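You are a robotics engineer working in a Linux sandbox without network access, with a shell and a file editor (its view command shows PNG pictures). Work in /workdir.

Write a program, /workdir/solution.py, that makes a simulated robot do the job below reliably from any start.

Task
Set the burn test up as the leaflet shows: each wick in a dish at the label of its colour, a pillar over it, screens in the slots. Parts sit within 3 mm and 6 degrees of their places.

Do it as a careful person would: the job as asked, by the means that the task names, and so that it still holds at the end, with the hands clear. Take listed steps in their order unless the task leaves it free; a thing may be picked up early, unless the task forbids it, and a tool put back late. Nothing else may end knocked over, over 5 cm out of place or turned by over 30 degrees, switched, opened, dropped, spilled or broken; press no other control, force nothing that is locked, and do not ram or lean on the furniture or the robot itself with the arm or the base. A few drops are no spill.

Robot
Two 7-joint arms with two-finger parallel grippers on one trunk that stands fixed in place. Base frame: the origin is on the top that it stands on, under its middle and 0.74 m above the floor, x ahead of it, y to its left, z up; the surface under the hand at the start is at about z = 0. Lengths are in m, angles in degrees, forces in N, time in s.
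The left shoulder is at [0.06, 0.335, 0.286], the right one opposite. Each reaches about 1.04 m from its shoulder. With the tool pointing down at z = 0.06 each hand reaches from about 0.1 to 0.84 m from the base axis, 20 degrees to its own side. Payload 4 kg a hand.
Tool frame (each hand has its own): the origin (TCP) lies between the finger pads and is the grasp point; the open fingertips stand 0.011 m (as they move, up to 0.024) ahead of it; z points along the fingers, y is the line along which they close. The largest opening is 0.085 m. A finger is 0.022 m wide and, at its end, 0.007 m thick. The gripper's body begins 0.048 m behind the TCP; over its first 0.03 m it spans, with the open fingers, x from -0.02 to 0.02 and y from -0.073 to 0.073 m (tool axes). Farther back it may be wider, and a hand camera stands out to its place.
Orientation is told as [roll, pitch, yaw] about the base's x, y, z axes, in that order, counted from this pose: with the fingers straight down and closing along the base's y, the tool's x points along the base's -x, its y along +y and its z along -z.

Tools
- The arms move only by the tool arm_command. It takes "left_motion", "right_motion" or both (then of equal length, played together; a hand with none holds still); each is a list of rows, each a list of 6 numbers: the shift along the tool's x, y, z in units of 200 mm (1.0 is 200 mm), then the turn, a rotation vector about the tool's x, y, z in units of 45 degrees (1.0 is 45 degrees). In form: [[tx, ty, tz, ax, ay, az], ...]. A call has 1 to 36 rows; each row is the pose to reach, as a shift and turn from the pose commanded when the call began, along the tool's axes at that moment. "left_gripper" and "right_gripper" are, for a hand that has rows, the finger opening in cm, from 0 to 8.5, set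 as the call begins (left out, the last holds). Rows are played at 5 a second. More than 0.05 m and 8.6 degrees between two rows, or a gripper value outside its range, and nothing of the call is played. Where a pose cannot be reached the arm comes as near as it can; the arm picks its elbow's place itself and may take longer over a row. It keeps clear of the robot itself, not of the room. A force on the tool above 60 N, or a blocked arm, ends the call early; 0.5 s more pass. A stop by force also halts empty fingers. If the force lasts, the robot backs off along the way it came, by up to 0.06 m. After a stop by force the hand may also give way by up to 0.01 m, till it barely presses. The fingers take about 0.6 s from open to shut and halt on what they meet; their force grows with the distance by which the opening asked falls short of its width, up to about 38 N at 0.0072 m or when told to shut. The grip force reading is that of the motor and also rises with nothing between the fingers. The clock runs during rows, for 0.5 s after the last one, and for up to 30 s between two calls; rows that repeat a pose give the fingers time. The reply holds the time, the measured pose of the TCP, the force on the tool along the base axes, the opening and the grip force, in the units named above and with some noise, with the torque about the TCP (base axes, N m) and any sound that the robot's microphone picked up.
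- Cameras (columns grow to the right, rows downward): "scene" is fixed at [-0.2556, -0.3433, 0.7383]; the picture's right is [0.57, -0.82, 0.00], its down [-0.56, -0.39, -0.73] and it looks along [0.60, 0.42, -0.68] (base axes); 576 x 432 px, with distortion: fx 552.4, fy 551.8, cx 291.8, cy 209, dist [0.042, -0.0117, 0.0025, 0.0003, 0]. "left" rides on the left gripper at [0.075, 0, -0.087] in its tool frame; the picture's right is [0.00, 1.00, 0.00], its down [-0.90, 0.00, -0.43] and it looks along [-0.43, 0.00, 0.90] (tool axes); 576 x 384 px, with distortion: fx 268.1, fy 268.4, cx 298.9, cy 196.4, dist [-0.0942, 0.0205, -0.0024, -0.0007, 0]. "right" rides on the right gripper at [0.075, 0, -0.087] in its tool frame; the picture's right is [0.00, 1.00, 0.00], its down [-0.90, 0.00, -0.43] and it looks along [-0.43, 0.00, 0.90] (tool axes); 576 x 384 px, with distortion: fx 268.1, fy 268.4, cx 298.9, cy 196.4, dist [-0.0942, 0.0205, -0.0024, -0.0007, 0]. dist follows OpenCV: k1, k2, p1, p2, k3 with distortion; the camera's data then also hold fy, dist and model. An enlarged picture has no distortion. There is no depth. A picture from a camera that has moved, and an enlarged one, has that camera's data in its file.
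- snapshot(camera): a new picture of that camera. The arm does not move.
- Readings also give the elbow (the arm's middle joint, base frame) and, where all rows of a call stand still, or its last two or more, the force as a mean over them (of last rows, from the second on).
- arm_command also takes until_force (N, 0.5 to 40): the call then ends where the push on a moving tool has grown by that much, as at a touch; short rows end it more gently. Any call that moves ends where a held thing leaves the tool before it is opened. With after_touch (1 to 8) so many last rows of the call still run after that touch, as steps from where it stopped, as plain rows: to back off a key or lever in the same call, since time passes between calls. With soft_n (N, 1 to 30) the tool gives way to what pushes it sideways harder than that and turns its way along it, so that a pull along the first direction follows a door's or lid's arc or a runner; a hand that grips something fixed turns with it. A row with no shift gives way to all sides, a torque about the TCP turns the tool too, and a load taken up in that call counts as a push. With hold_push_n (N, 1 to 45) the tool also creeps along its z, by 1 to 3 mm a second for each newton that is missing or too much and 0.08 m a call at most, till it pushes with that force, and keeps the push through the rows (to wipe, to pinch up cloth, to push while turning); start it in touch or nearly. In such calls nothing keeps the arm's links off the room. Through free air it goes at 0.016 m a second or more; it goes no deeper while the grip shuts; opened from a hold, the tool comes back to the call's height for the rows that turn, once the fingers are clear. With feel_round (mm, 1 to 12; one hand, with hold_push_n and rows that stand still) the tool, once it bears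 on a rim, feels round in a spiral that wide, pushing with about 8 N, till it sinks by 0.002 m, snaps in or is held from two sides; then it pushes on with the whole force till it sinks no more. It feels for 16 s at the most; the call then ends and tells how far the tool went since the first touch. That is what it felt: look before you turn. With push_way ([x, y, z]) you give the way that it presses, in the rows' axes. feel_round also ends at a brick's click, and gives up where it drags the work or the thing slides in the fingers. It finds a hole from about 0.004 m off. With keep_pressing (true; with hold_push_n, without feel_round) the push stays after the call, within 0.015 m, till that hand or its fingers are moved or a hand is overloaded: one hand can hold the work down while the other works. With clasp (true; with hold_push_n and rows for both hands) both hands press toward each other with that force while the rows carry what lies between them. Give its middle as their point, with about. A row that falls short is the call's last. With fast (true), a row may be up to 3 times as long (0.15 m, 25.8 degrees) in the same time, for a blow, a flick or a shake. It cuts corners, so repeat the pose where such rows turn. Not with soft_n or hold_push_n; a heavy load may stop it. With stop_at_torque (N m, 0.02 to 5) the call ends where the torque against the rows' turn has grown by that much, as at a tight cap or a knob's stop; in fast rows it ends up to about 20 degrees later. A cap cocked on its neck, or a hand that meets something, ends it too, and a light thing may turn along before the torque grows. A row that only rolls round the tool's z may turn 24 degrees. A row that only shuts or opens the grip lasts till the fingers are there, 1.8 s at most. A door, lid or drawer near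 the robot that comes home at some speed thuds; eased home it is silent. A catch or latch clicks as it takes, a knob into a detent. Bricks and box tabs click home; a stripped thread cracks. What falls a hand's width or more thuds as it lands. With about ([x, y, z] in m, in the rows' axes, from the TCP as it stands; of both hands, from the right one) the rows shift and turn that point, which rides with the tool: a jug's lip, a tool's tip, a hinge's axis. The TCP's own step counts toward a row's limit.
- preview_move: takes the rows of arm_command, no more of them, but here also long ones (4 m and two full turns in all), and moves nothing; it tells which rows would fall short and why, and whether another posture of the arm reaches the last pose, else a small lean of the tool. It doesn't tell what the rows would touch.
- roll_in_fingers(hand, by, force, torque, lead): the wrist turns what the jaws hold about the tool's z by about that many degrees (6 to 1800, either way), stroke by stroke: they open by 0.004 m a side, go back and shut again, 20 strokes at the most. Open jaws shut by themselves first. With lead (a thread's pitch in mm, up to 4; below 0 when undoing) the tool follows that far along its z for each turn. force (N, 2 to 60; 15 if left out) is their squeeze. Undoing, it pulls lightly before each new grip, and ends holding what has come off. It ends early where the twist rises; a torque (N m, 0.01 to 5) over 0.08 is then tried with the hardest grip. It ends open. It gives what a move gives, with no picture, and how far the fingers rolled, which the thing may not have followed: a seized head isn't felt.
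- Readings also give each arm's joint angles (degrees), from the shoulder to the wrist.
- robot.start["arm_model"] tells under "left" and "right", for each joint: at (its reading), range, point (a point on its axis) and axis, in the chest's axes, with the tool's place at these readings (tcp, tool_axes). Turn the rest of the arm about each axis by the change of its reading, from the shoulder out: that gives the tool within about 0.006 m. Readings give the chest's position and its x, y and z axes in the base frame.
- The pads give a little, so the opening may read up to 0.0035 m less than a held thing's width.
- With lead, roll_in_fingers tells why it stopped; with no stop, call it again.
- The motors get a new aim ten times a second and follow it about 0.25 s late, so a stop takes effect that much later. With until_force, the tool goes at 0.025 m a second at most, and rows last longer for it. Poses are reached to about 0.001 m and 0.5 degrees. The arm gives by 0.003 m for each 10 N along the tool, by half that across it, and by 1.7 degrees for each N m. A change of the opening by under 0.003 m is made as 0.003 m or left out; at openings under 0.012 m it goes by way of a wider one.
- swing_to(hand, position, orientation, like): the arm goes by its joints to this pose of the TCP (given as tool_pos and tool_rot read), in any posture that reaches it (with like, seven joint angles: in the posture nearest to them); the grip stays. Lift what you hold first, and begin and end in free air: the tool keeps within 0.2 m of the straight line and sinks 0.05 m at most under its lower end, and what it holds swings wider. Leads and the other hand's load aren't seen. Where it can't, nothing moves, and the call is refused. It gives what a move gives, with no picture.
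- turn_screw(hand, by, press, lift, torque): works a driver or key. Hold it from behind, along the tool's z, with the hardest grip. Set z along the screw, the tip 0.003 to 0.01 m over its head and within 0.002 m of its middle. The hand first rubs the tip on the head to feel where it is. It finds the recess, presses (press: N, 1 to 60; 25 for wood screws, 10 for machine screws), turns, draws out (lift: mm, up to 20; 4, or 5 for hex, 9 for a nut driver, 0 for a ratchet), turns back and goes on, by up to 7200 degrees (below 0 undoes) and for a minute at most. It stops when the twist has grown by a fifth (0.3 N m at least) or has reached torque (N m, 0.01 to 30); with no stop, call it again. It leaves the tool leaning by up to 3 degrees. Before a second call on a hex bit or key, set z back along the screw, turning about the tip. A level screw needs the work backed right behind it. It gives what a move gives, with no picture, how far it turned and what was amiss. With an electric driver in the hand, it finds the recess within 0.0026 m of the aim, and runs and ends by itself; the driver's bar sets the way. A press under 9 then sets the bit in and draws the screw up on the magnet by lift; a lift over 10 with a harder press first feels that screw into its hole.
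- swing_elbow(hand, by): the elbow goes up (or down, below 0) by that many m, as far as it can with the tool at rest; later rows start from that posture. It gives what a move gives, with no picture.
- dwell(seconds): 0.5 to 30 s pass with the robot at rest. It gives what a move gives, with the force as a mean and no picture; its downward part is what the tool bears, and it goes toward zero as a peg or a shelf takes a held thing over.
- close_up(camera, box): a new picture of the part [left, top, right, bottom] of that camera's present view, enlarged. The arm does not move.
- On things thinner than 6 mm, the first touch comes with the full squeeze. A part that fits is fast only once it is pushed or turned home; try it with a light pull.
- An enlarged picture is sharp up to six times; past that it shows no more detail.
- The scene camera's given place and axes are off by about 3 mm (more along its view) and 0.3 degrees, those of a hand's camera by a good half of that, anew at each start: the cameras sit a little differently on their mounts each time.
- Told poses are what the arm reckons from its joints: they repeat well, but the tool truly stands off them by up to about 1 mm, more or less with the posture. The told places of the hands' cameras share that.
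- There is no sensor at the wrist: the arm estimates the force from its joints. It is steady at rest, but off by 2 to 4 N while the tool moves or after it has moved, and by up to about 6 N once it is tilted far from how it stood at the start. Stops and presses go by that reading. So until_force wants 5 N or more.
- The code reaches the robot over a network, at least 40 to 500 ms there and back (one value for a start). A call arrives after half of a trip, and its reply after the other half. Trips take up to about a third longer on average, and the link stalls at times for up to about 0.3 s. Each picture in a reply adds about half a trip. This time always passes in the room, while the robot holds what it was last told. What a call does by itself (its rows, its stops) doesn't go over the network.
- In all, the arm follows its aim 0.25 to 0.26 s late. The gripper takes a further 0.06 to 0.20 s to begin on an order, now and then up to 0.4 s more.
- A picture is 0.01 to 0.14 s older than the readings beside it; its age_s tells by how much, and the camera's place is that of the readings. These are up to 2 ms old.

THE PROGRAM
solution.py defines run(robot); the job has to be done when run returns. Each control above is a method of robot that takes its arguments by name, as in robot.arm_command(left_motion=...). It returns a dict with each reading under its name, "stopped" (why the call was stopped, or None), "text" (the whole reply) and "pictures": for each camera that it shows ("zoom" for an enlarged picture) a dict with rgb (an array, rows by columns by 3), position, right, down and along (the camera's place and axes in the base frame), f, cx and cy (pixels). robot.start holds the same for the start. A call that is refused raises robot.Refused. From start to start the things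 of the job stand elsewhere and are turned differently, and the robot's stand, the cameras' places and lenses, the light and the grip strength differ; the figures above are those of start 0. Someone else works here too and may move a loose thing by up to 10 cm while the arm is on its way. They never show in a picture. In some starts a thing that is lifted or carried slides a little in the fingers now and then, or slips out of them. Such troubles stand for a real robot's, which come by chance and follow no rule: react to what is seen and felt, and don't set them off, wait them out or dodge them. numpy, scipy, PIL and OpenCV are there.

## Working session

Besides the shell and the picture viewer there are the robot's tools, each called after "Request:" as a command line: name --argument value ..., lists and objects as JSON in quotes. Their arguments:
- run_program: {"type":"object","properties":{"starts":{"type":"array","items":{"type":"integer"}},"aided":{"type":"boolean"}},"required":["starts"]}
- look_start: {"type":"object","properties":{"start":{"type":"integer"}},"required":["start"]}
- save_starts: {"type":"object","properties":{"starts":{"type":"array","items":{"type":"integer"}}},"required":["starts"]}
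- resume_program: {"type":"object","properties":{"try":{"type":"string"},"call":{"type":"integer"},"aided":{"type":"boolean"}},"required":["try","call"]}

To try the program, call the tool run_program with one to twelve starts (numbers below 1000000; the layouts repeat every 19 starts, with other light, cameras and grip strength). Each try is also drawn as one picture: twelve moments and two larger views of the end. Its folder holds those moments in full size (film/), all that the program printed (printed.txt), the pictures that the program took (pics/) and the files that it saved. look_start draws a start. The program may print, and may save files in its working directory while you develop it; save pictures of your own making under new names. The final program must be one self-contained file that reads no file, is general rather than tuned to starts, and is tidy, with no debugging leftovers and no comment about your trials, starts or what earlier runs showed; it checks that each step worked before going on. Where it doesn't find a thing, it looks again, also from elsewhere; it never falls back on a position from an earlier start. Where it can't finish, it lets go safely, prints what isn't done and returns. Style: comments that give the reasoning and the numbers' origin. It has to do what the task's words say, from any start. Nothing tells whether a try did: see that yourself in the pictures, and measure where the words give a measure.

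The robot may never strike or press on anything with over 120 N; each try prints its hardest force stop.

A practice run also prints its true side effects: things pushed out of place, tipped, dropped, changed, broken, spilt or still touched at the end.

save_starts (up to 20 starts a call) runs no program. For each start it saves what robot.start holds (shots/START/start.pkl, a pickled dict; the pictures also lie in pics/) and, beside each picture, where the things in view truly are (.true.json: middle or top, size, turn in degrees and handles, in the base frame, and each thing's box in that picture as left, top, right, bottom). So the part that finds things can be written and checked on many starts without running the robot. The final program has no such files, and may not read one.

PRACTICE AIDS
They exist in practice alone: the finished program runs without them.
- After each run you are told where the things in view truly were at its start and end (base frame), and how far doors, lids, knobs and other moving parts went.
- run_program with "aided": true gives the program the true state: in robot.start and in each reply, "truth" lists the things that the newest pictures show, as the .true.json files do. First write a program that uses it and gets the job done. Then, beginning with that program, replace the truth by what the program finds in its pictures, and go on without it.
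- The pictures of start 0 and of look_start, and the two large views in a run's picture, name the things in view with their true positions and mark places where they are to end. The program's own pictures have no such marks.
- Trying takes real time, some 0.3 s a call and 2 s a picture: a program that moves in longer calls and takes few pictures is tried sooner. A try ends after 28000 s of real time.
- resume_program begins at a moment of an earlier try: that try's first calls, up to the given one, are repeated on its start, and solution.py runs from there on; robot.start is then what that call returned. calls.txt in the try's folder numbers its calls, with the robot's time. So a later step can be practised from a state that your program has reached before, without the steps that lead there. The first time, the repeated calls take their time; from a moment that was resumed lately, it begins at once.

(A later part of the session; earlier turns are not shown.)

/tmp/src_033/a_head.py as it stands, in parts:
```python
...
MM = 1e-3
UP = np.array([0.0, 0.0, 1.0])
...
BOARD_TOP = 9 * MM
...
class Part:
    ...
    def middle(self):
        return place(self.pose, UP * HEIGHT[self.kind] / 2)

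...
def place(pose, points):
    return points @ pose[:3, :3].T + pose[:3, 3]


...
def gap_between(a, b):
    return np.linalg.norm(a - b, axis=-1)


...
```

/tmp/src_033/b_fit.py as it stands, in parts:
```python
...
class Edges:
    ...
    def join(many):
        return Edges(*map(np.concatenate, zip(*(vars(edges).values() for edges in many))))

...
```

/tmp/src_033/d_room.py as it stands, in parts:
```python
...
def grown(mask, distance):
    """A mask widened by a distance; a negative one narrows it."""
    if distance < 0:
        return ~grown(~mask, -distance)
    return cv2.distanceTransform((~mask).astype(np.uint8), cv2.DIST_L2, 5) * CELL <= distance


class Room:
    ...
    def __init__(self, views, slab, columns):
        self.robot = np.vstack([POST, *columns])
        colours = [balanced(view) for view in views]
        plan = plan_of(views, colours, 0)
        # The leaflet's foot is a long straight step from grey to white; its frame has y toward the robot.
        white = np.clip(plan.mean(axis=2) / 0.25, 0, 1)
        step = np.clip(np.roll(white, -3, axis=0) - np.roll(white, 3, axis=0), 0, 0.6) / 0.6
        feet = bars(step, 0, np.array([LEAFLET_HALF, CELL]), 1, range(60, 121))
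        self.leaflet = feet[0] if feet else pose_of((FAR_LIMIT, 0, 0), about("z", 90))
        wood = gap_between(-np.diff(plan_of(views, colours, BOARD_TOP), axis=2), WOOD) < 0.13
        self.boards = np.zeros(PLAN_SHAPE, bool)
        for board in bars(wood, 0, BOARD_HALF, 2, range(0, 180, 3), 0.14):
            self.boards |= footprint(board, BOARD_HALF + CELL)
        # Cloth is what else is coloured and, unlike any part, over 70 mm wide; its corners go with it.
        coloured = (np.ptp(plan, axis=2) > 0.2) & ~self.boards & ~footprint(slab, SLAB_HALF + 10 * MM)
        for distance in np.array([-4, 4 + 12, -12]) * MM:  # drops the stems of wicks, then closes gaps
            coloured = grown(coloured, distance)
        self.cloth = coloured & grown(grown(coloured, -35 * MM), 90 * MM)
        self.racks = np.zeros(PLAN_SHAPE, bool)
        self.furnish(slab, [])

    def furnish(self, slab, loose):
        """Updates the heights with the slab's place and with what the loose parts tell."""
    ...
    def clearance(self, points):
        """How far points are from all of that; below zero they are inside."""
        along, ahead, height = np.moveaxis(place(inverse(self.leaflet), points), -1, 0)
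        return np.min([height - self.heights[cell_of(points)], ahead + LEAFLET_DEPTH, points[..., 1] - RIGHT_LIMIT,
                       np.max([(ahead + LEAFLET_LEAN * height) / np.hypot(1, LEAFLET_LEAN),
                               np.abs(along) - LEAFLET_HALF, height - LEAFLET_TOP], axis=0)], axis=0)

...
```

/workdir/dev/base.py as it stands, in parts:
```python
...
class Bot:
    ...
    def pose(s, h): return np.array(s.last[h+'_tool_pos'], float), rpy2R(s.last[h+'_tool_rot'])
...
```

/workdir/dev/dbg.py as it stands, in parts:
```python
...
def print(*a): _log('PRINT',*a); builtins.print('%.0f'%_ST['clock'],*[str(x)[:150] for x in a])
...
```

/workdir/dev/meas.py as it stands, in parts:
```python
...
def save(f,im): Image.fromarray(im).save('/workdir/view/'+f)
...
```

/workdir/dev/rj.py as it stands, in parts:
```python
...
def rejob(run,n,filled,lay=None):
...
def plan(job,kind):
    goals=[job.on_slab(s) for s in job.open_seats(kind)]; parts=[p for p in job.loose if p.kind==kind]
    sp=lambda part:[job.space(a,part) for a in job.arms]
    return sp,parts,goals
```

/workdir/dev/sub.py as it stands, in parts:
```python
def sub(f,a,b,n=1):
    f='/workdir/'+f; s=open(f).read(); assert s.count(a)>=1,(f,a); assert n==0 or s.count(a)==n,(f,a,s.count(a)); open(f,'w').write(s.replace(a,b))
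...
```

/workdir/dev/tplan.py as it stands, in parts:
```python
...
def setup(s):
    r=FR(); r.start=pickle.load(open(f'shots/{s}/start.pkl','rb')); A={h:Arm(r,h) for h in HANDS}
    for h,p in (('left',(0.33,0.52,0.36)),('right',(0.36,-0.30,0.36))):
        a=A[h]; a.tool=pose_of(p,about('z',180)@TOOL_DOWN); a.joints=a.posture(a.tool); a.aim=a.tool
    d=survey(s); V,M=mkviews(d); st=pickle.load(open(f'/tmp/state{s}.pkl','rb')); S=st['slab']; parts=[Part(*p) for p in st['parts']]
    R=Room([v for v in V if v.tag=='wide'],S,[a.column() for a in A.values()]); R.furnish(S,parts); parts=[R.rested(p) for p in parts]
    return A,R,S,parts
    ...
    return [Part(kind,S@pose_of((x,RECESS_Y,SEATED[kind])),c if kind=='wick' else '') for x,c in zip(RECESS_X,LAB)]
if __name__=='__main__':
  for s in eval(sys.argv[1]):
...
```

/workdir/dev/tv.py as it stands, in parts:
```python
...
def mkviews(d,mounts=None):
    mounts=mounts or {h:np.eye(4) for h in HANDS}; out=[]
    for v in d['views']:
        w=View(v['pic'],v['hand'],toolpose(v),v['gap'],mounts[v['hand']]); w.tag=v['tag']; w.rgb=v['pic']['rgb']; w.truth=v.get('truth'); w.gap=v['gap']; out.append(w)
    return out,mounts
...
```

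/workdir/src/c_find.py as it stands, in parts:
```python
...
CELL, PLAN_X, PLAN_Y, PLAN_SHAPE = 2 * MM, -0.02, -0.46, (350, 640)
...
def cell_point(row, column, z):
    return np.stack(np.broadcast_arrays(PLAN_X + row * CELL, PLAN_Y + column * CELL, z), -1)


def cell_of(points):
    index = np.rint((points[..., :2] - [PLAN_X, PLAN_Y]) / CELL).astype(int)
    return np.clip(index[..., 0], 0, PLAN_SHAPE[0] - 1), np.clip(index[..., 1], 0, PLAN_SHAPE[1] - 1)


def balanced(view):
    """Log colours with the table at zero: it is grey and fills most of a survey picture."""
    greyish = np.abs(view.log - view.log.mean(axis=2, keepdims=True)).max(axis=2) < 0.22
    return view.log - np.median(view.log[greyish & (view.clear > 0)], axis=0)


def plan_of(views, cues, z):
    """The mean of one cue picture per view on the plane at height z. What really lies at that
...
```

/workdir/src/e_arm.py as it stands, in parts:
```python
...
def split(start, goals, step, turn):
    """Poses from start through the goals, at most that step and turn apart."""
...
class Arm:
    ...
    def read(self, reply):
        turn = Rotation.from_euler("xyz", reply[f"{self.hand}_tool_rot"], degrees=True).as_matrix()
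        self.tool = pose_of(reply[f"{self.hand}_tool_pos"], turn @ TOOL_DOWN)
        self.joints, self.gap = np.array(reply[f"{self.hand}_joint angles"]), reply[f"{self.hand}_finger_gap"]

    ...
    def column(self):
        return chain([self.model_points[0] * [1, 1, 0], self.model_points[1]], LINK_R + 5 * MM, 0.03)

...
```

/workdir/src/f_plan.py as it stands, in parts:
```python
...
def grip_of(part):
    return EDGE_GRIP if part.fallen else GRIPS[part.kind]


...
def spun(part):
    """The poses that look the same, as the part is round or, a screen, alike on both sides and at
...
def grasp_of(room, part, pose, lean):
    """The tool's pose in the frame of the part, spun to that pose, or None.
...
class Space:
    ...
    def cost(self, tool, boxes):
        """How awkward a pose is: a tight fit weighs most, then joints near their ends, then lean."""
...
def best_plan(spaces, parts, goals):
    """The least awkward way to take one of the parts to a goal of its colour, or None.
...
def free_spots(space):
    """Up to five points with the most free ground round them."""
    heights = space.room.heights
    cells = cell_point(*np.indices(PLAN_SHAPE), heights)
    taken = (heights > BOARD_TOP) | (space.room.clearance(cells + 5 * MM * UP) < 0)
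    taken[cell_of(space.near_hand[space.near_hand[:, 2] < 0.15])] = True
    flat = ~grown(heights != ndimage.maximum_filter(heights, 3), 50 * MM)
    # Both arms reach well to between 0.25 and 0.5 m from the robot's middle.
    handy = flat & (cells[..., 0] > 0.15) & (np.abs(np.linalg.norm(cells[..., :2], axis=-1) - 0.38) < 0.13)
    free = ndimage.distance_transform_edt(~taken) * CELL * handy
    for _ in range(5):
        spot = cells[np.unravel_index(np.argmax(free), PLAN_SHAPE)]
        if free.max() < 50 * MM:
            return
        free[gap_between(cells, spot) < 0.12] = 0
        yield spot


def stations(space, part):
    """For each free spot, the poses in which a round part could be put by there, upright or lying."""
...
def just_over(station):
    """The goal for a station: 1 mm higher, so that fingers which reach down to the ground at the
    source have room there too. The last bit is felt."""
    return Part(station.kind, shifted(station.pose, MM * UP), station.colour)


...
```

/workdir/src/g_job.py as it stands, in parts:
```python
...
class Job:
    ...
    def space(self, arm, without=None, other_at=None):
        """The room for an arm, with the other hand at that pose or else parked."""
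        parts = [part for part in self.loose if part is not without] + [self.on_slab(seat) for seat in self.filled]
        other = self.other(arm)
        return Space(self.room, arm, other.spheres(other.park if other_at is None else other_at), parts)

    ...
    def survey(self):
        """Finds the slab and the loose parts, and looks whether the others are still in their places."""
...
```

```bash
cd /workdir; ls shots/13/pics; ls runs | grep -E "start(13|32|51|70|89|108)$"; for r in $(ls runs | grep -E "start(13|32|51|70|89|108)$"); do echo $r; grep -a "PLAN.*wick\|Trouble" runs/$r/log.txt | cut -c1-150 | head -12; done
```

```text
000_left.json
000_left.png
000_left.true.json
000_right.json
000_right.png
000_right.true.json
000_scene.json
000_scene.png
000_scene.true.json
009_start13
017_start32
028_start70
031_start89
033_start108
009_start13
017_start32
 227.4 PLAN red wick left lean 120 tilt 98 cost 1.3 [187.3 501.1   5.8] -> [ 126.2 -225.8    5.6] STATION
 299.6 PLAN red wick right lean 130 tilt 98 cost 1.7 [ 127.3 -227.     5.7] -> [ 442.3 -182.     5.3] STATION
 346.4 PLAN red wick left lean 50 tilt 98 cost 5.6 [ 442.3 -182.3    5.7] -> [413.1 192.7  53. ] 
 377.2 PRINT Trouble: the left arm was stopped: stopped in row 7 (left hand): the held thing left the tool; the commanded pose is now the measured one
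 440.8 PLAN red wick left lean 100 tilt 97 cost 0.3 [ 429.1 -190.1    6.6] -> [ 150.  -168.3    5.3] STATION
 501.5 PLAN red wick left lean -80 tilt 98 cost 1.7 [ 151.2 -168.     5.8] -> [160.  517.7   5.3] STATION
 546.4 PLAN red wick left lean 60 tilt 97 cost 3.5 [161.  517.5   6.1] -> [413.1 192.7  53. ] 
 600.9 PLAN blue wick left lean 20 tilt 0 cost 0.8 [469.4 534.5  43.3] -> [214.2 214.   53. ] 
 620.5 PRINT Trouble: the left arm was stopped: stopped in row 17 (left hand): the held thing left the tool; the commanded pose is now the measured on
 688.6 PLAN blue wick right lean 60 tilt 97 cost 2.6 [447.7 328.9   6.3] -> [214.2 214.   53. ] 
 740.8 PLAN green wick left lean 110 tilt 97 cost 1.1 [338.3 590.4   5.6] -> [ 126.2 -225.8    5.6] STATION
 815.0 PLAN green wick right lean 130 tilt 98 cost 1.7 [ 127.1 -225.     5.8] -> [ 442.3 -182.     5.3] STATION
028_start70
 185.5 PRINT Trouble: the left arm was stopped: stopped in row 10 (left hand): the held thing left the tool; the commanded pose is now the measured on
 352.6 PLAN green wick left lean 60 tilt 95 cost 3.4 [336.9 592.1   7.4] -> [313.  204.1  53. ] 
 417.1 PLAN red wick left lean 120 tilt 97 cost 1.3 [185.6 501.9   6. ] -> [ 126.2 -225.8    7.3] STATION
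 485.4 PLAN red wick right lean 130 tilt 98 cost 1.7 [ 124.4 -224.4    5.8] -> [ 442.3 -182.     7. ] STATION
 535.1 PLAN red wick left lean 60 tilt 98 cost 3.0 [ 442.8 -182.5    5.6] -> [412.4 193.6  53. ] 
 602.0 PLAN blue wick left lean 20 tilt 0 cost 0.9 [468.5 535.7  43.1] -> [213.5 214.7  53. ] 
031_start89
 309.9 PLAN red wick left lean 120 tilt 98 cost 1.3 [185.9 501.3   5.7] -> [ 126.2 -225.8    7.3] STATION
 373.2 PRINT Trouble: the left arm was stopped: stopped in row 5 (left hand): the held thing left the tool; the commanded pose is now the measured one
 468.8 PLAN red wick left lean 120 tilt 97 cost 1.3 [180.7 504.    5.9] -> [ 126.2 -225.8    7.3] STATION
 546.2 PLAN red wick right lean -150 tilt 97 cost 5.0 [ 126.6 -225.     6.1] -> [134.2 507.8   7.3] STATION
 612.5 PLAN red wick left lean 50 tilt 98 cost 3.8 [135.5 507.7   5.8] -> [412.  192.7  53. ] 
 688.2 PLAN blue wick left lean 20 tilt 0 cost 0.9 [468.5 534.7  40.3] -> [213.1 214.1  53. ] 
 753.4 PRINT Trouble: there is no free way to move a wick
 852.1 PLAN green wick left lean -90 tilt 96 cost 0.9 [336.7 590.8   6.7] -> [172.  513.7   7. ] STATION
 893.0 PRINT Trouble: the left arm was stopped: stopped in row 15 (left hand): the held thing left the tool; the commanded pose is now the measured on
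 989.8 PLAN green wick left lean 60 tilt 98 cost 3.6 [188.6 552.    6. ] -> [312.5 203.4  53. ] 
1078.8 PRINT Trouble: the pillar is not where it was
033_start108
 184.0 PRINT Trouble: the fingers missed the dish
 358.6 PLAN blue wick left lean 20 tilt 0 cost 0.9 [469.5 535.3  42.4] -> [213.8 214.5  53. ] 
 448.7 PLAN red wick left lean 120 tilt 97 cost 1.3 [186.3 501.8   6. ] -> [ 126.2 -225.8    7.3] STATION
 518.9 PLAN red wick left lean 90 tilt 98 cost 3.2 [ 129.  -226.1    5.7] -> [193.7 484.    7. ] STATION
 548.0 PRINT Trouble: the fingers missed the red wick
 550.3 PRINT Trouble: it found no way there; nothing moved
 637.5 PLAN red wick left lean 90 tilt 98 cost 2.2 [ 137.7 -241.4    6. ] -> [193.7 484.    7. ] STATION
 670.6 PRINT Trouble: the fingers missed the red wick
 752.3 PLAN red wick left lean 90 tilt 98 cost 2.2 [ 138.1 -241.8    6. ] -> [193.7 484.    7. ] STATION
 785.9 PRINT Trouble: the fingers missed the red wick
 869.0 PLAN green wick left lean -90 tilt 94 cost 0.9 [337.7 592.1   7.7] -> [172.  513.7   7. ] STATION
 906.9 PLAN green wick left lean 60 tilt 97 cost 3.5 [167.8 515.    6.2] -> [313.3 203.9  53. ] 
```

View /workdir/runs/033_start108/film.png

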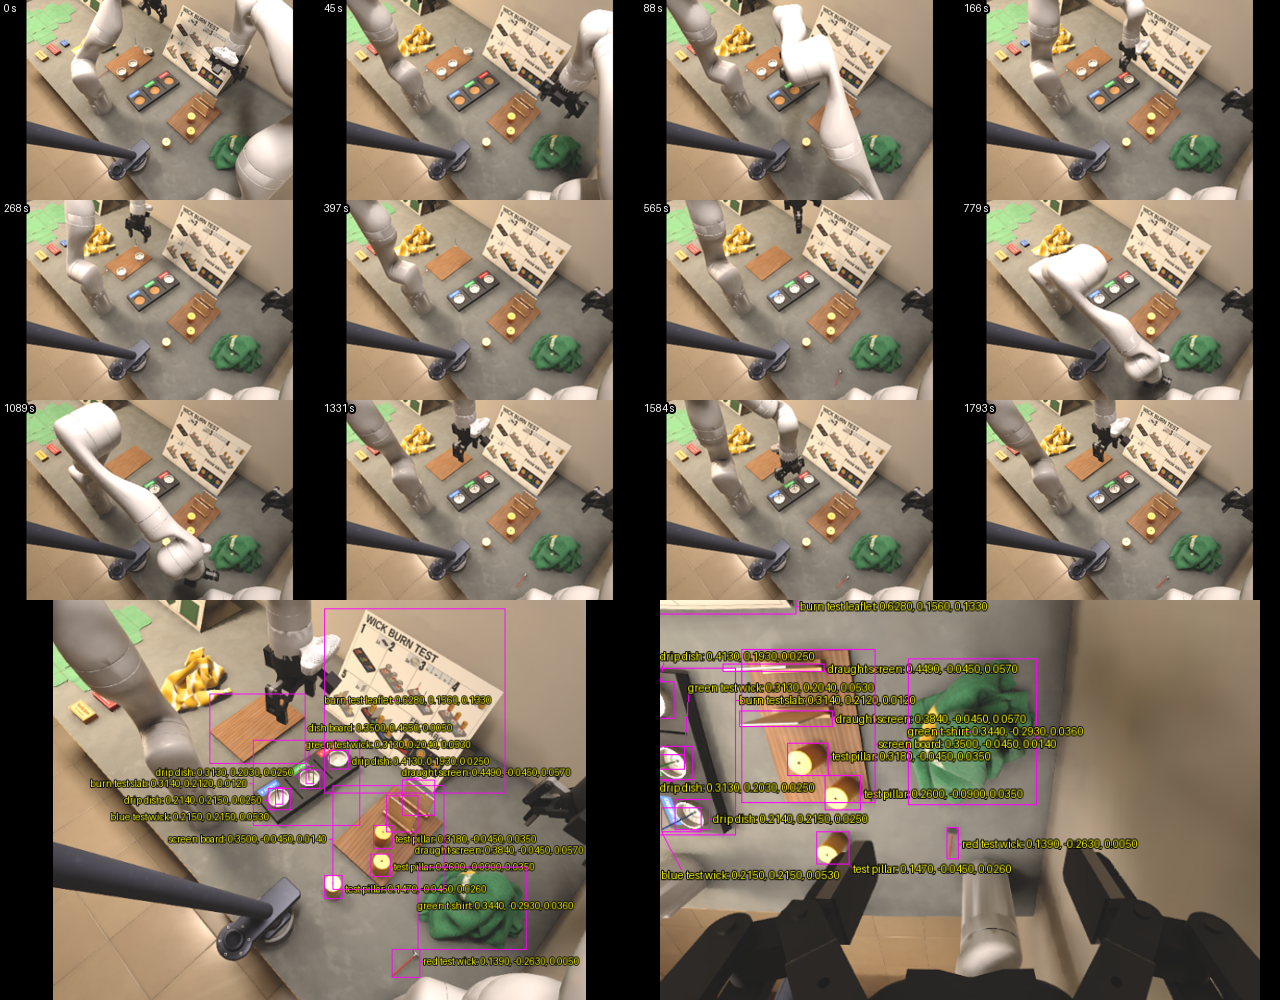

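```bash
cd /workdir; cat > /tmp/t2.py <<'EOF'
exec(open('/workdir/dev/rj.py').read())
job=rejob('033_start108',2,[0,1,2,5])
job.loose=[p for p in job.loose if p.name!='blue wick' and p.kind!='dish']
sp,parts,goals=plan(job,'wick')
def free_spots(space):
    heights = space.room.heights
    cells = cell_point(*np.indices(PLAN_SHAPE), heights)
    taken = (heights > BOARD_TOP) | (space.room.clearance(cells + 5 * MM * UP) < 0)
    taken[cell_of(space.near_hand[space.near_hand[:, 2] < 0.15])] = True
    flat = ~grown(heights != ndimage.maximum_filter(heights, 3), 50 * MM)
    sh=space.arm.model_points[0]
    d=np.hypot(cells[...,0]-sh[0],np.abs(cells[...,1])-abs(sh[1]))
    handy = flat & (cells[..., 0] > 0.15) & (d>0.17)&(d<0.45)&(np.abs(cells[...,1])<0.55)
    free = ndimage.distance_transform_edt(~taken) * CELL * handy
    for _ in range(8):
        spot = cells[np.unravel_index(np.argmax(free), PLAN_SHAPE)]
        if free.max() < 50 * MM:
            return
        print('free',free.max().round(3),(spot*1000).round())
        free[gap_between(cells, spot) < 0.12] = 0
        yield spot
for part in parts:
    print(part.name,(part.middle*1000).round(),part.pose[:3,2].round(2))
    around=sp(part)
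    for choices in stations(around[0],part):
        o=[]
        for st in choices:
            a=best_plan(sp,[part],[just_over(st)]); b=best_plan(lambda _:around,[st],goals)
            f=lambda p:'-' if p is None else '%s%d:%.1f'%(p.arm.hand[0],p.lean,p.cost)
            o.append(f(a)+'>'+f(b))
        print('   ',' | '.join(o),flush=True)
EOF
time python3 /tmp/t2.py
```

```text
red wick [186. 502.   6.] [-0.99 -0.01 -0.13]
free 0.188 [150. 498.   0.]
    ->l20:0.9 | ->l50:3.5 | ->l60:3.5 | ->l60:3.5 | ->l50:3.7 | l-140:3.9>- | l130:1.6>- | l130:1.6>- | l140:4.1>l50:3.7
free 0.141 [414. 434.   9.]
    ->l0:0.1 | ->- | l120:2.4>- | l120:1.3>l60:3.3 | l120:1.2>l60:3.5 | l120:1.1>- | l120:1.1>r60:3.1 | l120:1.2>l60:3.3 | l120:1.5>l60:3.4
free 0.134 [278. 434.   9.]
    ->l10:0.6 | ->l60:3.5 | ->l60:3.6 | ->l50:3.5 | l130:1.6>l50:3.7 | l120:1.4>- | l120:1.4>- | l130:1.6>l50:4.1 | ->l50:3.4
free 0.108 [ 150. -174.    0.]
    ->l0:0.1 | l120:1.2>- | ->- | ->- | l120:1.2>- | l120:1.2>- | l120:1.3>- | ->- | l120:1.6>-
free 0.1 [186.  68.   0.]
    ->r0:0.1 | ->l60:3.4 | l-120:3.0>l60:3.9 | l120:1.2>- | l120:1.2>- | l120:1.3>- | l140:4.4>- | ->- | ->l60:5.9
free 0.098 [ 488. -192.    0.]
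    ->r0:0.0 | ->- | ->- | ->- | ->- | ->- | l120:1.3>- | l120:1.6>- | ->-
free 0.072 [466. 326.   0.]
    ->l0:0.1 | ->- | l120:1.7>- | l120:1.2>l60:3.5 | l120:1.1>- | l120:2.6>r60:3.2 | l120:1.1>- | l120:1.2>l60:3.5 | l120:1.7>-
free 0.067 [ 508. -312.    0.]
    ->r0:0.0 | ->- | ->- | ->l60:2.7 | ->- | ->- | ->- | l-140:2.8>- | ->-
green wick [338. 592.   6.] [ 0.03  0.99 -0.12]
free 0.172 [390. 456.   9.]
    ->l10:0.4 | ->- | ->- | ->l60:3.4 | ->l50:3.4 | ->- | ->r60:2.7 | ->r60:2.7 | ->l60:3.3
free 0.108 [ 150. -174.    0.]
    ->l0:0.5 | ->- | ->- | ->- | ->- | ->- | ->- | ->- | ->-
free 0.1 [186.  68.   0.]
    ->r0:0.1 | ->r60:3.4 | ->l60:3.9 | ->- | ->- | ->- | ->- | ->- | ->l60:5.9
free 0.098 [ 488. -192.    0.]
    ->r0:0.0 | ->- | ->- | ->- | ->- | ->- | ->- | ->- | ->-
free 0.076 [460. 330.   0.]
    ->l10:0.3 | ->- | ->- | ->l60:3.2 | ->- | ->r60:2.8 | ->- | ->r60:2.8 | ->-
free 0.067 [ 508. -312.    0.]
    ->r0:0.0 | ->- | ->- | ->l60:2.7 | ->- | ->- | ->- | ->- | ->-
free 0.064 [304.  92.   0.]
    ->r0:0.0 | ->l60:3.4 | ->l60:5.5 | ->- | ->- | ->- | ->- | ->- | ->-
free 0.064 [340. 330.   0.]
    ->l10:0.5 | ->- | ->l60:3.3 | ->l60:3.4 | ->- | ->- | ->- | ->l60:4.2 | ->r60:3.7
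real	1m38.780s
user	1m38.232s
sys	0m0.686s
```

```bash
cd /workdir; cat > /tmp/t3.py <<'EOF'
exec(open('/workdir/dev/rj.py').read())
job=rejob('033_start108',2,[0,1,2,5])
job.loose=[p for p in job.loose if p.name!='blue wick' and p.kind!='dish']
sp,parts,goals=plan(job,'wick')
V=job.sweeps[0]
im=plan_of(V,[v.rgb.astype(np.float32) if hasattr(v,'rgb') else None for v in V],0)
im=np.clip(np.nan_to_num(im)*(255 if np.nanmax(im)<=1.01 else 1),0,255).astype(np.uint8)
h=job.room.heights
ov=im.copy(); ov[h>0.0095]=(ov[h>0.0095]*0.6+np.array([0,0,100])).astype(np.uint8)
i0,j0=cell_of(np.array([0.15,0.4,0])); i1,j1=cell_of(np.array([0.55,0.75,0]))
a=np.hstack([im[i0:i1,j0:j1],ov[i0:i1,j0:j1]])
save('a.png',cv2.resize(a,None,fx=3,fy=3,interpolation=cv2.INTER_CUBIC))
part=[p for p in parts if p.colour=='green'][0]
print(part.pose.round(3)); print((h[cell_of(place(part.pose,np.linspace(0,0.068,8)[:,None]*UP))]*1000).round())
for lean in range(-170,181,10):
    o=[]
    for space in sp(part):
        for k,src in enumerate(spun(part)):
            g=grasp_of(space.room,part,src,lean)
            if g is not None: o.append('%s%d:%.1f'%(space.arm.hand[0],k*15,space.cost(src@g,grip_of(part).boxes)))
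    if o: print(lean,o)
EOF
python3 /tmp/t3.py
```

```text
[[ 1.    -0.002  0.029  0.337]
 [-0.029 -0.115  0.993  0.558]
 [ 0.002 -0.993 -0.115  0.01 ]
 [ 0.     0.     0.     1.   ]]
[0. 0. 0. 0. 5. 5. 2. 3.]
```

View /workdir/view/a.png

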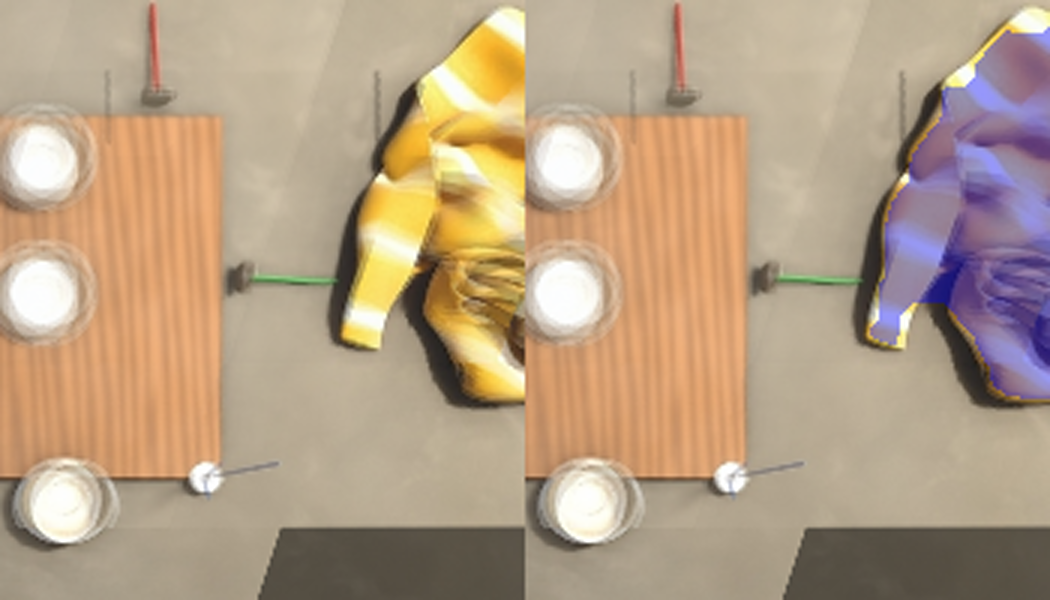

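```bash
cd /workdir; cat >> /tmp/t3.py <<'EOF'
colours=[balanced(v) for v in V]; pl=plan_of(V,colours,0)
raw=np.ptp(pl,axis=2)>0.2
g=lambda m:np.repeat((m*255).astype(np.uint8)[i0:i1,j0:j1,None],3,2)
a=np.hstack([im[i0:i1,j0:j1],g(raw),g(grown(raw,-4*MM)),g(job.room.cloth)])
save('a.png',cv2.resize(a,None,fx=2,fy=2,interpolation=cv2.INTER_NEAREST)); print(CELL)
EOF
python3 /tmp/t3.py; sed -n 1,75p src/c_find.py
```

```text
[[ 1.    -0.002  0.029  0.337]
 [-0.029 -0.115  0.993  0.558]
 [ 0.002 -0.993 -0.115  0.01 ]
 [ 0.     0.     0.     1.   ]]
[0. 0. 0. 0. 5. 5. 2. 3.]
0.002


# ---------------------------------------------------------------------------------------------
# Finding the things in the survey pictures
# ---------------------------------------------------------------------------------------------
# Plans of the table: cell [row, column] lies at x = PLAN_X + row * CELL, y = PLAN_Y + column * CELL.
CELL, PLAN_X, PLAN_Y, PLAN_SHAPE = 2 * MM, -0.02, -0.46, (350, 640)
# The evidence from which a part counts as seen: between what real parts get and what cloth, wood
# grain or print get. A close picture of a free part shows more; fingers or its seat hide some of it.
SEEN, SEEN_FREE, SEEN_PARTLY = {"dish": 0.41, "wick": 0.45, "pillar": 0.57, "screen": 0.48}, 0.48, 0.4
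# Rings on a part's end, and the jump in log brightness across them from which it is the hollow end.
# A pillar's plain top gives up to 0.11, its funnel 0.22 or more.
ENDS = {"pillar": (np.array([5, 7, 9, 11]) * MM, 0.16), "dish": (np.array([4, 13, 22]) * MM, 0.07)}


def cell_point(row, column, z):
    return np.stack(np.broadcast_arrays(PLAN_X + row * CELL, PLAN_Y + column * CELL, z), -1)


def cell_of(points):
    index = np.rint((points[..., :2] - [PLAN_X, PLAN_Y]) / CELL).astype(int)
    return np.clip(index[..., 0], 0, PLAN_SHAPE[0] - 1), np.clip(index[..., 1], 0, PLAN_SHAPE[1] - 1)


def balanced(view):
    """Log colours with the table at zero: it is grey and fills most of a survey picture."""
    greyish = np.abs(view.log - view.log.mean(axis=2, keepdims=True)).max(axis=2) < 0.22
    return view.log - np.median(view.log[greyish & (view.clear > 0)], axis=0)


def plan_of(views, cues, z):
    """The mean of one cue picture per view on the plane at height z. What really lies at that
    height falls on the same cells from all views; the rest is smeared out."""
    total, count = 0, 0
    for view, cue in zip(views, cues):
        lens = np.array([[view.f, 0, view.centre[0]], [0, view.f, view.centre[1]], [0, 0, 1]])
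        cells = np.array([[0, CELL, PLAN_X], [CELL, 0, PLAN_Y], [0, 0, z], [0, 0, 1]])
        seen = view.clear.astype(np.float32)[..., None]
        both = cv2.warpPerspective(np.dstack([cue, np.ones_like(seen)]).astype(np.float32) * seen,
                                   lens @ inverse(view.camera)[:3] @ cells, PLAN_SHAPE[::-1],
                                   flags=cv2.INTER_LINEAR | cv2.WARP_INVERSE_MAP)
        total, count = total + both[..., :-1], count + both[..., -1:]
    return np.squeeze(total / np.maximum(count, 2))


def blobs(plan, z, radius, most):
    """The middles of the most marked patches of about that radius in a plan."""
    size = radius / CELL
    marked = cv2.GaussianBlur(plan, (0, 0), 0.5 * size) - cv2.GaussianBlur(plan, (0, 0), 1.2 * size)
    rows, columns = np.nonzero((marked == ndimage.maximum_filter(marked, int(1.5 * size))) & (marked > 0.05))
    best = np.argsort(-marked[rows, columns])[:most]
    return cell_point(rows[best], columns[best], z)


def bars(plan, z, half, most, headings, apart=0.03, frame=0):
    """The poses (x along the bar) at which a rectangle covers the most marked cells of a plan.
    With a frame's width, only the frame is to be marked, and what lies in it blank."""
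    reach = int(np.hypot(*half) / CELL) + 1
    offsets = np.stack(np.mgrid[-reach:reach + 1, -reach:reach + 1], -1) * CELL
    cover = []
    for heading in headings:
        depth = half - np.abs(offsets @ about("z", heading)[:2, :2])
        outer, inner = (np.clip((depth - inset) / CELL + 0.5, 0, 1).prod(axis=2) for inset in (0, frame))
        kernel = (outer - inner) / (outer - inner).sum() - inner / inner.sum() if frame else outer / outer.sum()
        cover.append(cv2.filter2D(plan.astype(np.float32), -1, kernel, borderType=cv2.BORDER_CONSTANT))
    best, heading = np.max(cover, axis=0), np.take(headings, np.argmax(cover, axis=0))
    peaks = best == ndimage.maximum_filter(best, int(2 * apart / CELL))
    rows, columns = np.nonzero(peaks & (best > (0.1 if frame else 0.4)))
    order = np.argsort(-best[rows, columns])[:most]
    return [pose_of(cell_point(row, column, z), about("z", heading[row, column]))
            for row, column in zip(rows[order], columns[order])]


def thin(cue, level):
    """0 to 1 where a cue stands out by level in a line of under 11 pixels."""
```

View /workdir/view/a.png

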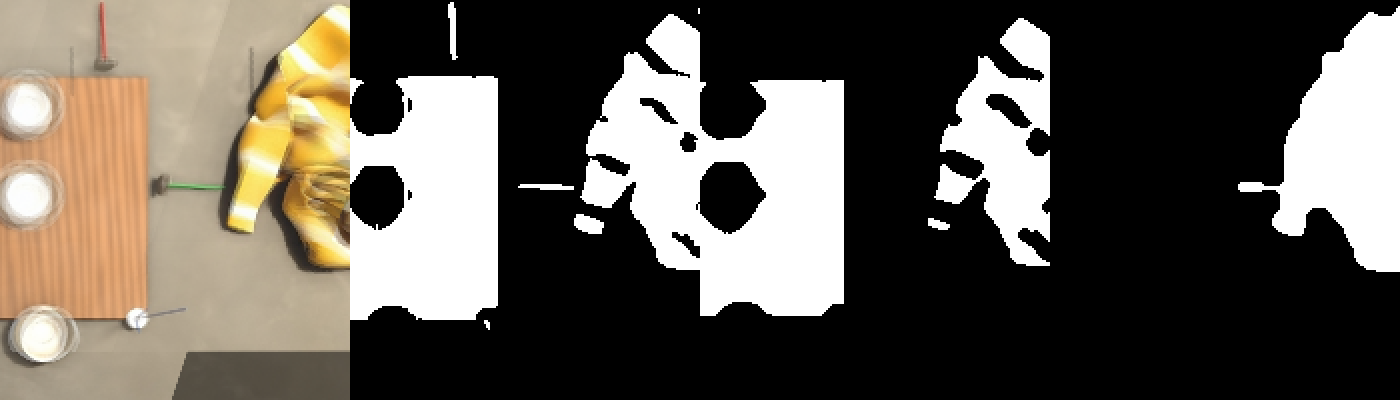

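```bash
cd /workdir; cat > /tmp/t4.py <<'EOF'
exec(open('/workdir/dev/tplan.py').read().split("if __name__")[0])
src=open('/workdir/src/d_room.py').read()
ns=dict(globals()); exec(src.replace("[-4, 4 + 12, -12]","[-5, 5 + 12, -12]"),ns)
tiles=[]
for s in range(19):
    A,R,S,parts=setup(s); d=survey(s); V,M=mkviews(d); V=[v for v in V if v.tag=='wide']
    R2=ns['Room'](V,S,[a.column() for a in A.values()]); R2.furnish(S,parts)
    print(s,R.cloth.sum(),R2.cloth.sum(),(R.cloth&~R2.cloth).sum(),(R2.cloth&~R.cloth).sum(), 'max drop %.0f'%((R.heights-R2.heights).max()*1000))
    if R.cloth.any():
        im=np.clip(plan_of(V,[v.rgb.astype(np.float32) for v in V],0),0,255).astype(np.uint8)
        im[R.cloth&~R2.cloth]=(255,0,255); im[R2.cloth&~grown(R2.cloth,-3*MM)]=(0,0,255); tiles.append(im)
while len(tiles)%3: tiles.append(tiles[0]*0)
save('a.png',np.vstack([np.hstack(tiles[i:i+3]) for i in range(0,len(tiles),3)]))
EOF
python3 /tmp/t4.py
```

```text
0 19713 18750 963 0 max drop 38
1 18098 17470 628 0 max drop 24
2 15305 14812 493 0 max drop 7
3 17949 17392 557 0 max drop 15
4 17540 16880 660 0 max drop 15
5 18007 17459 548 0 max drop 15
6 18180 17517 663 0 max drop 18
7 18075 17653 422 0 max drop 8
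8 17531 16892 639 0 max drop 17
9 19797 19198 599 0 max drop 9
10 18807 18266 541 0 max drop 5
11 17481 17049 432 0 max drop 7
12 19642 19060 582 0 max drop 8
13 17759 17142 617 0 max drop 19
14 19157 18366 791 0 max drop 34
15 18238 17741 497 0 max drop 19
16 19375 18758 617 0 max drop 102
17 17884 17370 514 0 max drop 7
18 17824 17286 538 0 max drop 14
```

View /workdir/view/a.png

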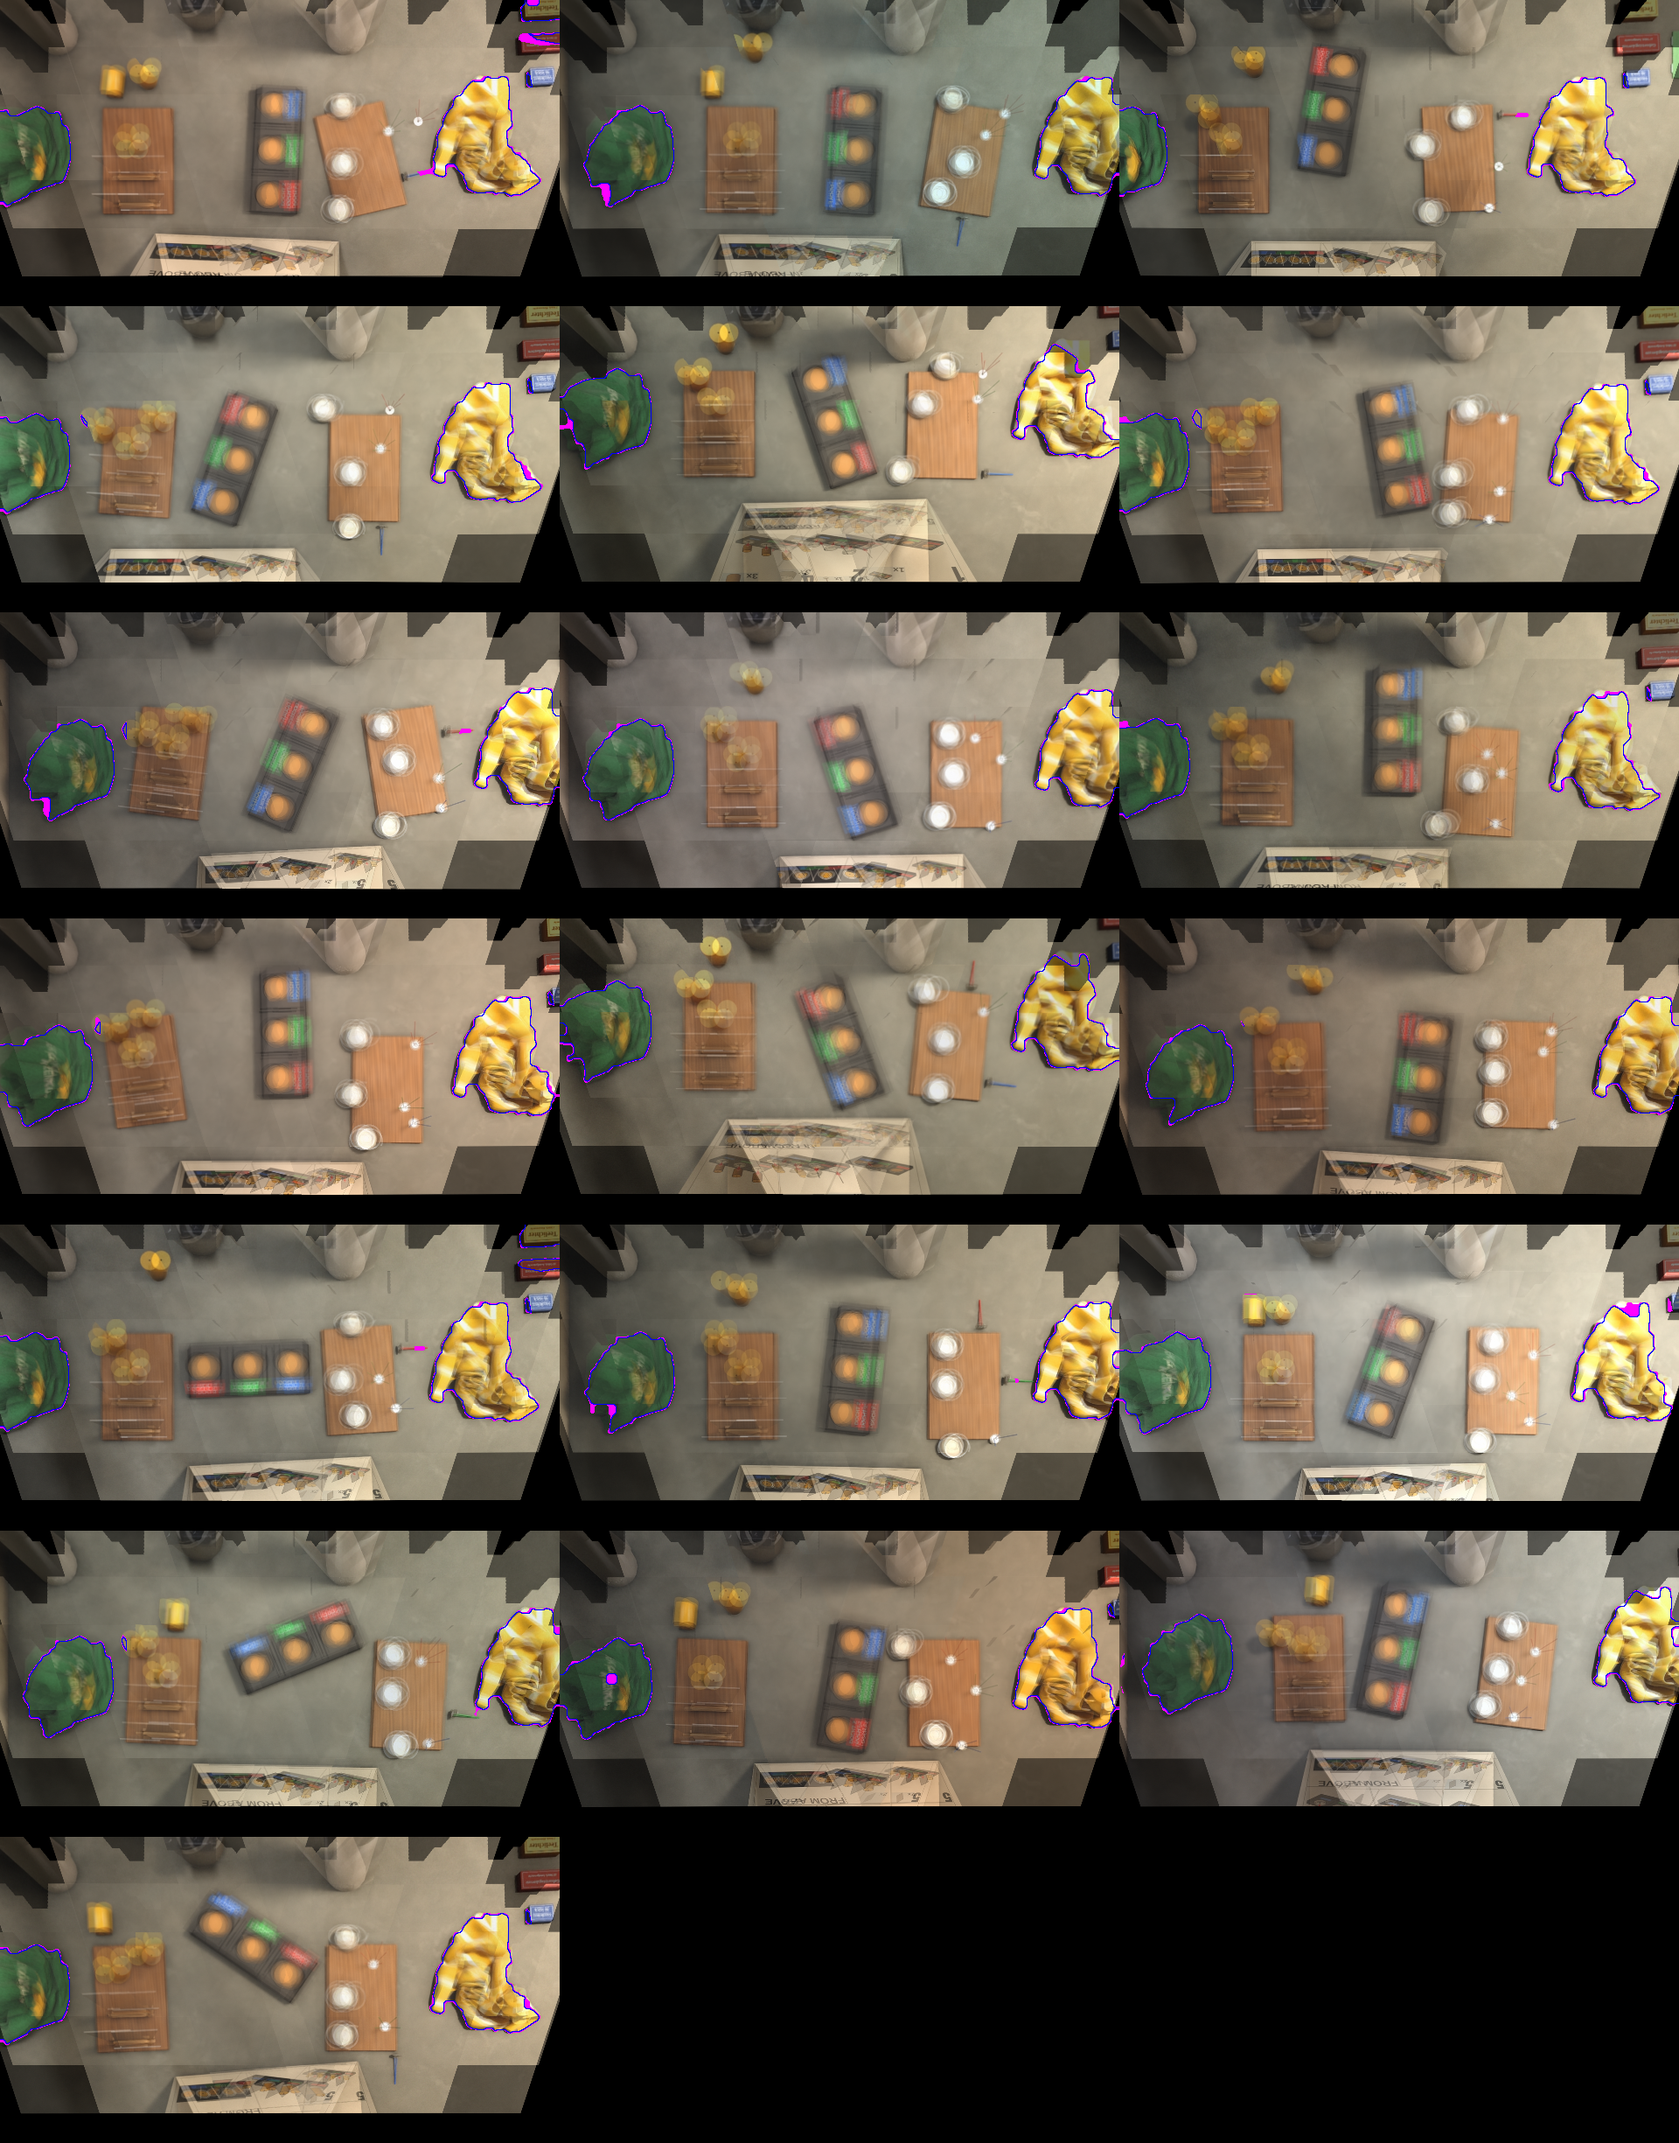

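```bash
cd /workdir; cat > /tmp/e2.py <<'EOF'
exec(open('/workdir/dev/sub.py').read())
sub('src/d_room.py','''np.array([-4, 4 + 12, -12]) * MM:  # drops the stems of wicks, then closes gaps
            coloured = grown(coloured, distance)
        self.cloth = coloured & grown(grown(coloured, -35 * MM), 90 * MM)
''','''np.array([-5, 5 + 14, -13]) * MM:  # drops the stems of wicks, then closes gaps
            coloured = grown(coloured, distance)
        self.cloth = ndimage.binary_fill_holes(coloured & grown(grown(coloured, -35 * MM), 90 * MM))
''')
sub('src/f_plan.py','''    """Up to five points with the most free ground round them."""''','''    """Up to seven points with the most free ground round them."""''')
sub('src/f_plan.py','''    # Both arms reach well to between 0.25 and 0.5 m from the robot's middle.
    handy = flat & (cells[..., 0] > 0.15) & (np.abs(np.linalg.norm(cells[..., :2], axis=-1) - 0.38) < 0.13)
    free = ndimage.distance_transform_edt(~taken) * CELL * handy
    for _ in range(5):
''','''    # An arm can turn a part well from 0.2 to 0.43 m off its column; the survey is sure up to 0.5 m to the side.
    folded = np.abs(cells[..., :2])
    reach = gap_between(folded, np.abs(space.arm.model_points[0, :2]))
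    handy = flat & (reach > 0.2) & (reach < 0.43) & (cells[..., 0] > 0.15) & (folded[..., 1] < 0.5)
    free = ndimage.distance_transform_edt(~taken) * CELL * handy
    for _ in range(7):
''')
EOF
python3 /tmp/e2.py; (timeout 560 python3 dev/tplan.py "range(0,19,2)" > /tmp/p0.txt 2>&1 &) ; timeout 560 python3 dev/tplan.py "range(1,19,2)" > /tmp/p1.txt 2>&1; sleep 20; cat /tmp/p0.txt /tmp/p1.txt | sed 's/\[[-0-9. ]*\]\[[-0-9. ]*\] | //g'
```

```text
0 wL< 60 c2.9 h60 | pL> 60 c4.4 h105 5s
2 wL< 60 c5.8 h60 11s
4 d< 40 c2.3 h45 | wL< 60 c3.5 h130 9s
6 wL< 60 c5.5 h80 4s
8  6s
10 wL< 60 c3.5 h80 | STAGE left -150 c4.5 [ 0.22  0.44  0.02 -0.7   0.7  -0.13] | wL< 40 c4.4 h60 14s
12 STAGE left 70 c2.4 [ 0.18  0.06  0.01  0.99  0.   -0.13] | wL> 60 c3.2 h130 17s
14 pL< 60 c7.2 h105 6s
16 pL< 60 c4.5 h105 5s
18 STAGE left -100 c0.1 [ 0.43  0.05  0.01  0.7  -0.7  -0.13] | wL> 60 c3.3 h60 | pL< -70 c5.9 h105 14s
1 STAGE left -90 c0.6 [ 0.41  0.38  0.02 -0.   -0.99 -0.13] | wL> 50 c3.1 h60 | pL< 60 c4.2 h105 12s
3 STAGE left -100 c1.2 [ 0.38  0.24  0.01 -0.99  0.   -0.13] | wL> 60 c3.0 h60 12s
5  9s
7  4s
9  5s
11  5s
13 wL< 60 c4.1 h60 | STAGE left -150 c5.0 [ 0.3   0.43  0.02  0.7  -0.7  -0.13] | wL< 50 c3.3 h60 9s
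15 wL< 60 c3.7 h80 | pL< 60 c4.6 h105 8s
17 STAGE left 110 c1.4 [ 0.26  0.41  0.03 -0.   -1.    0.  ] | pL> 50 c3.9 h105 26s
```

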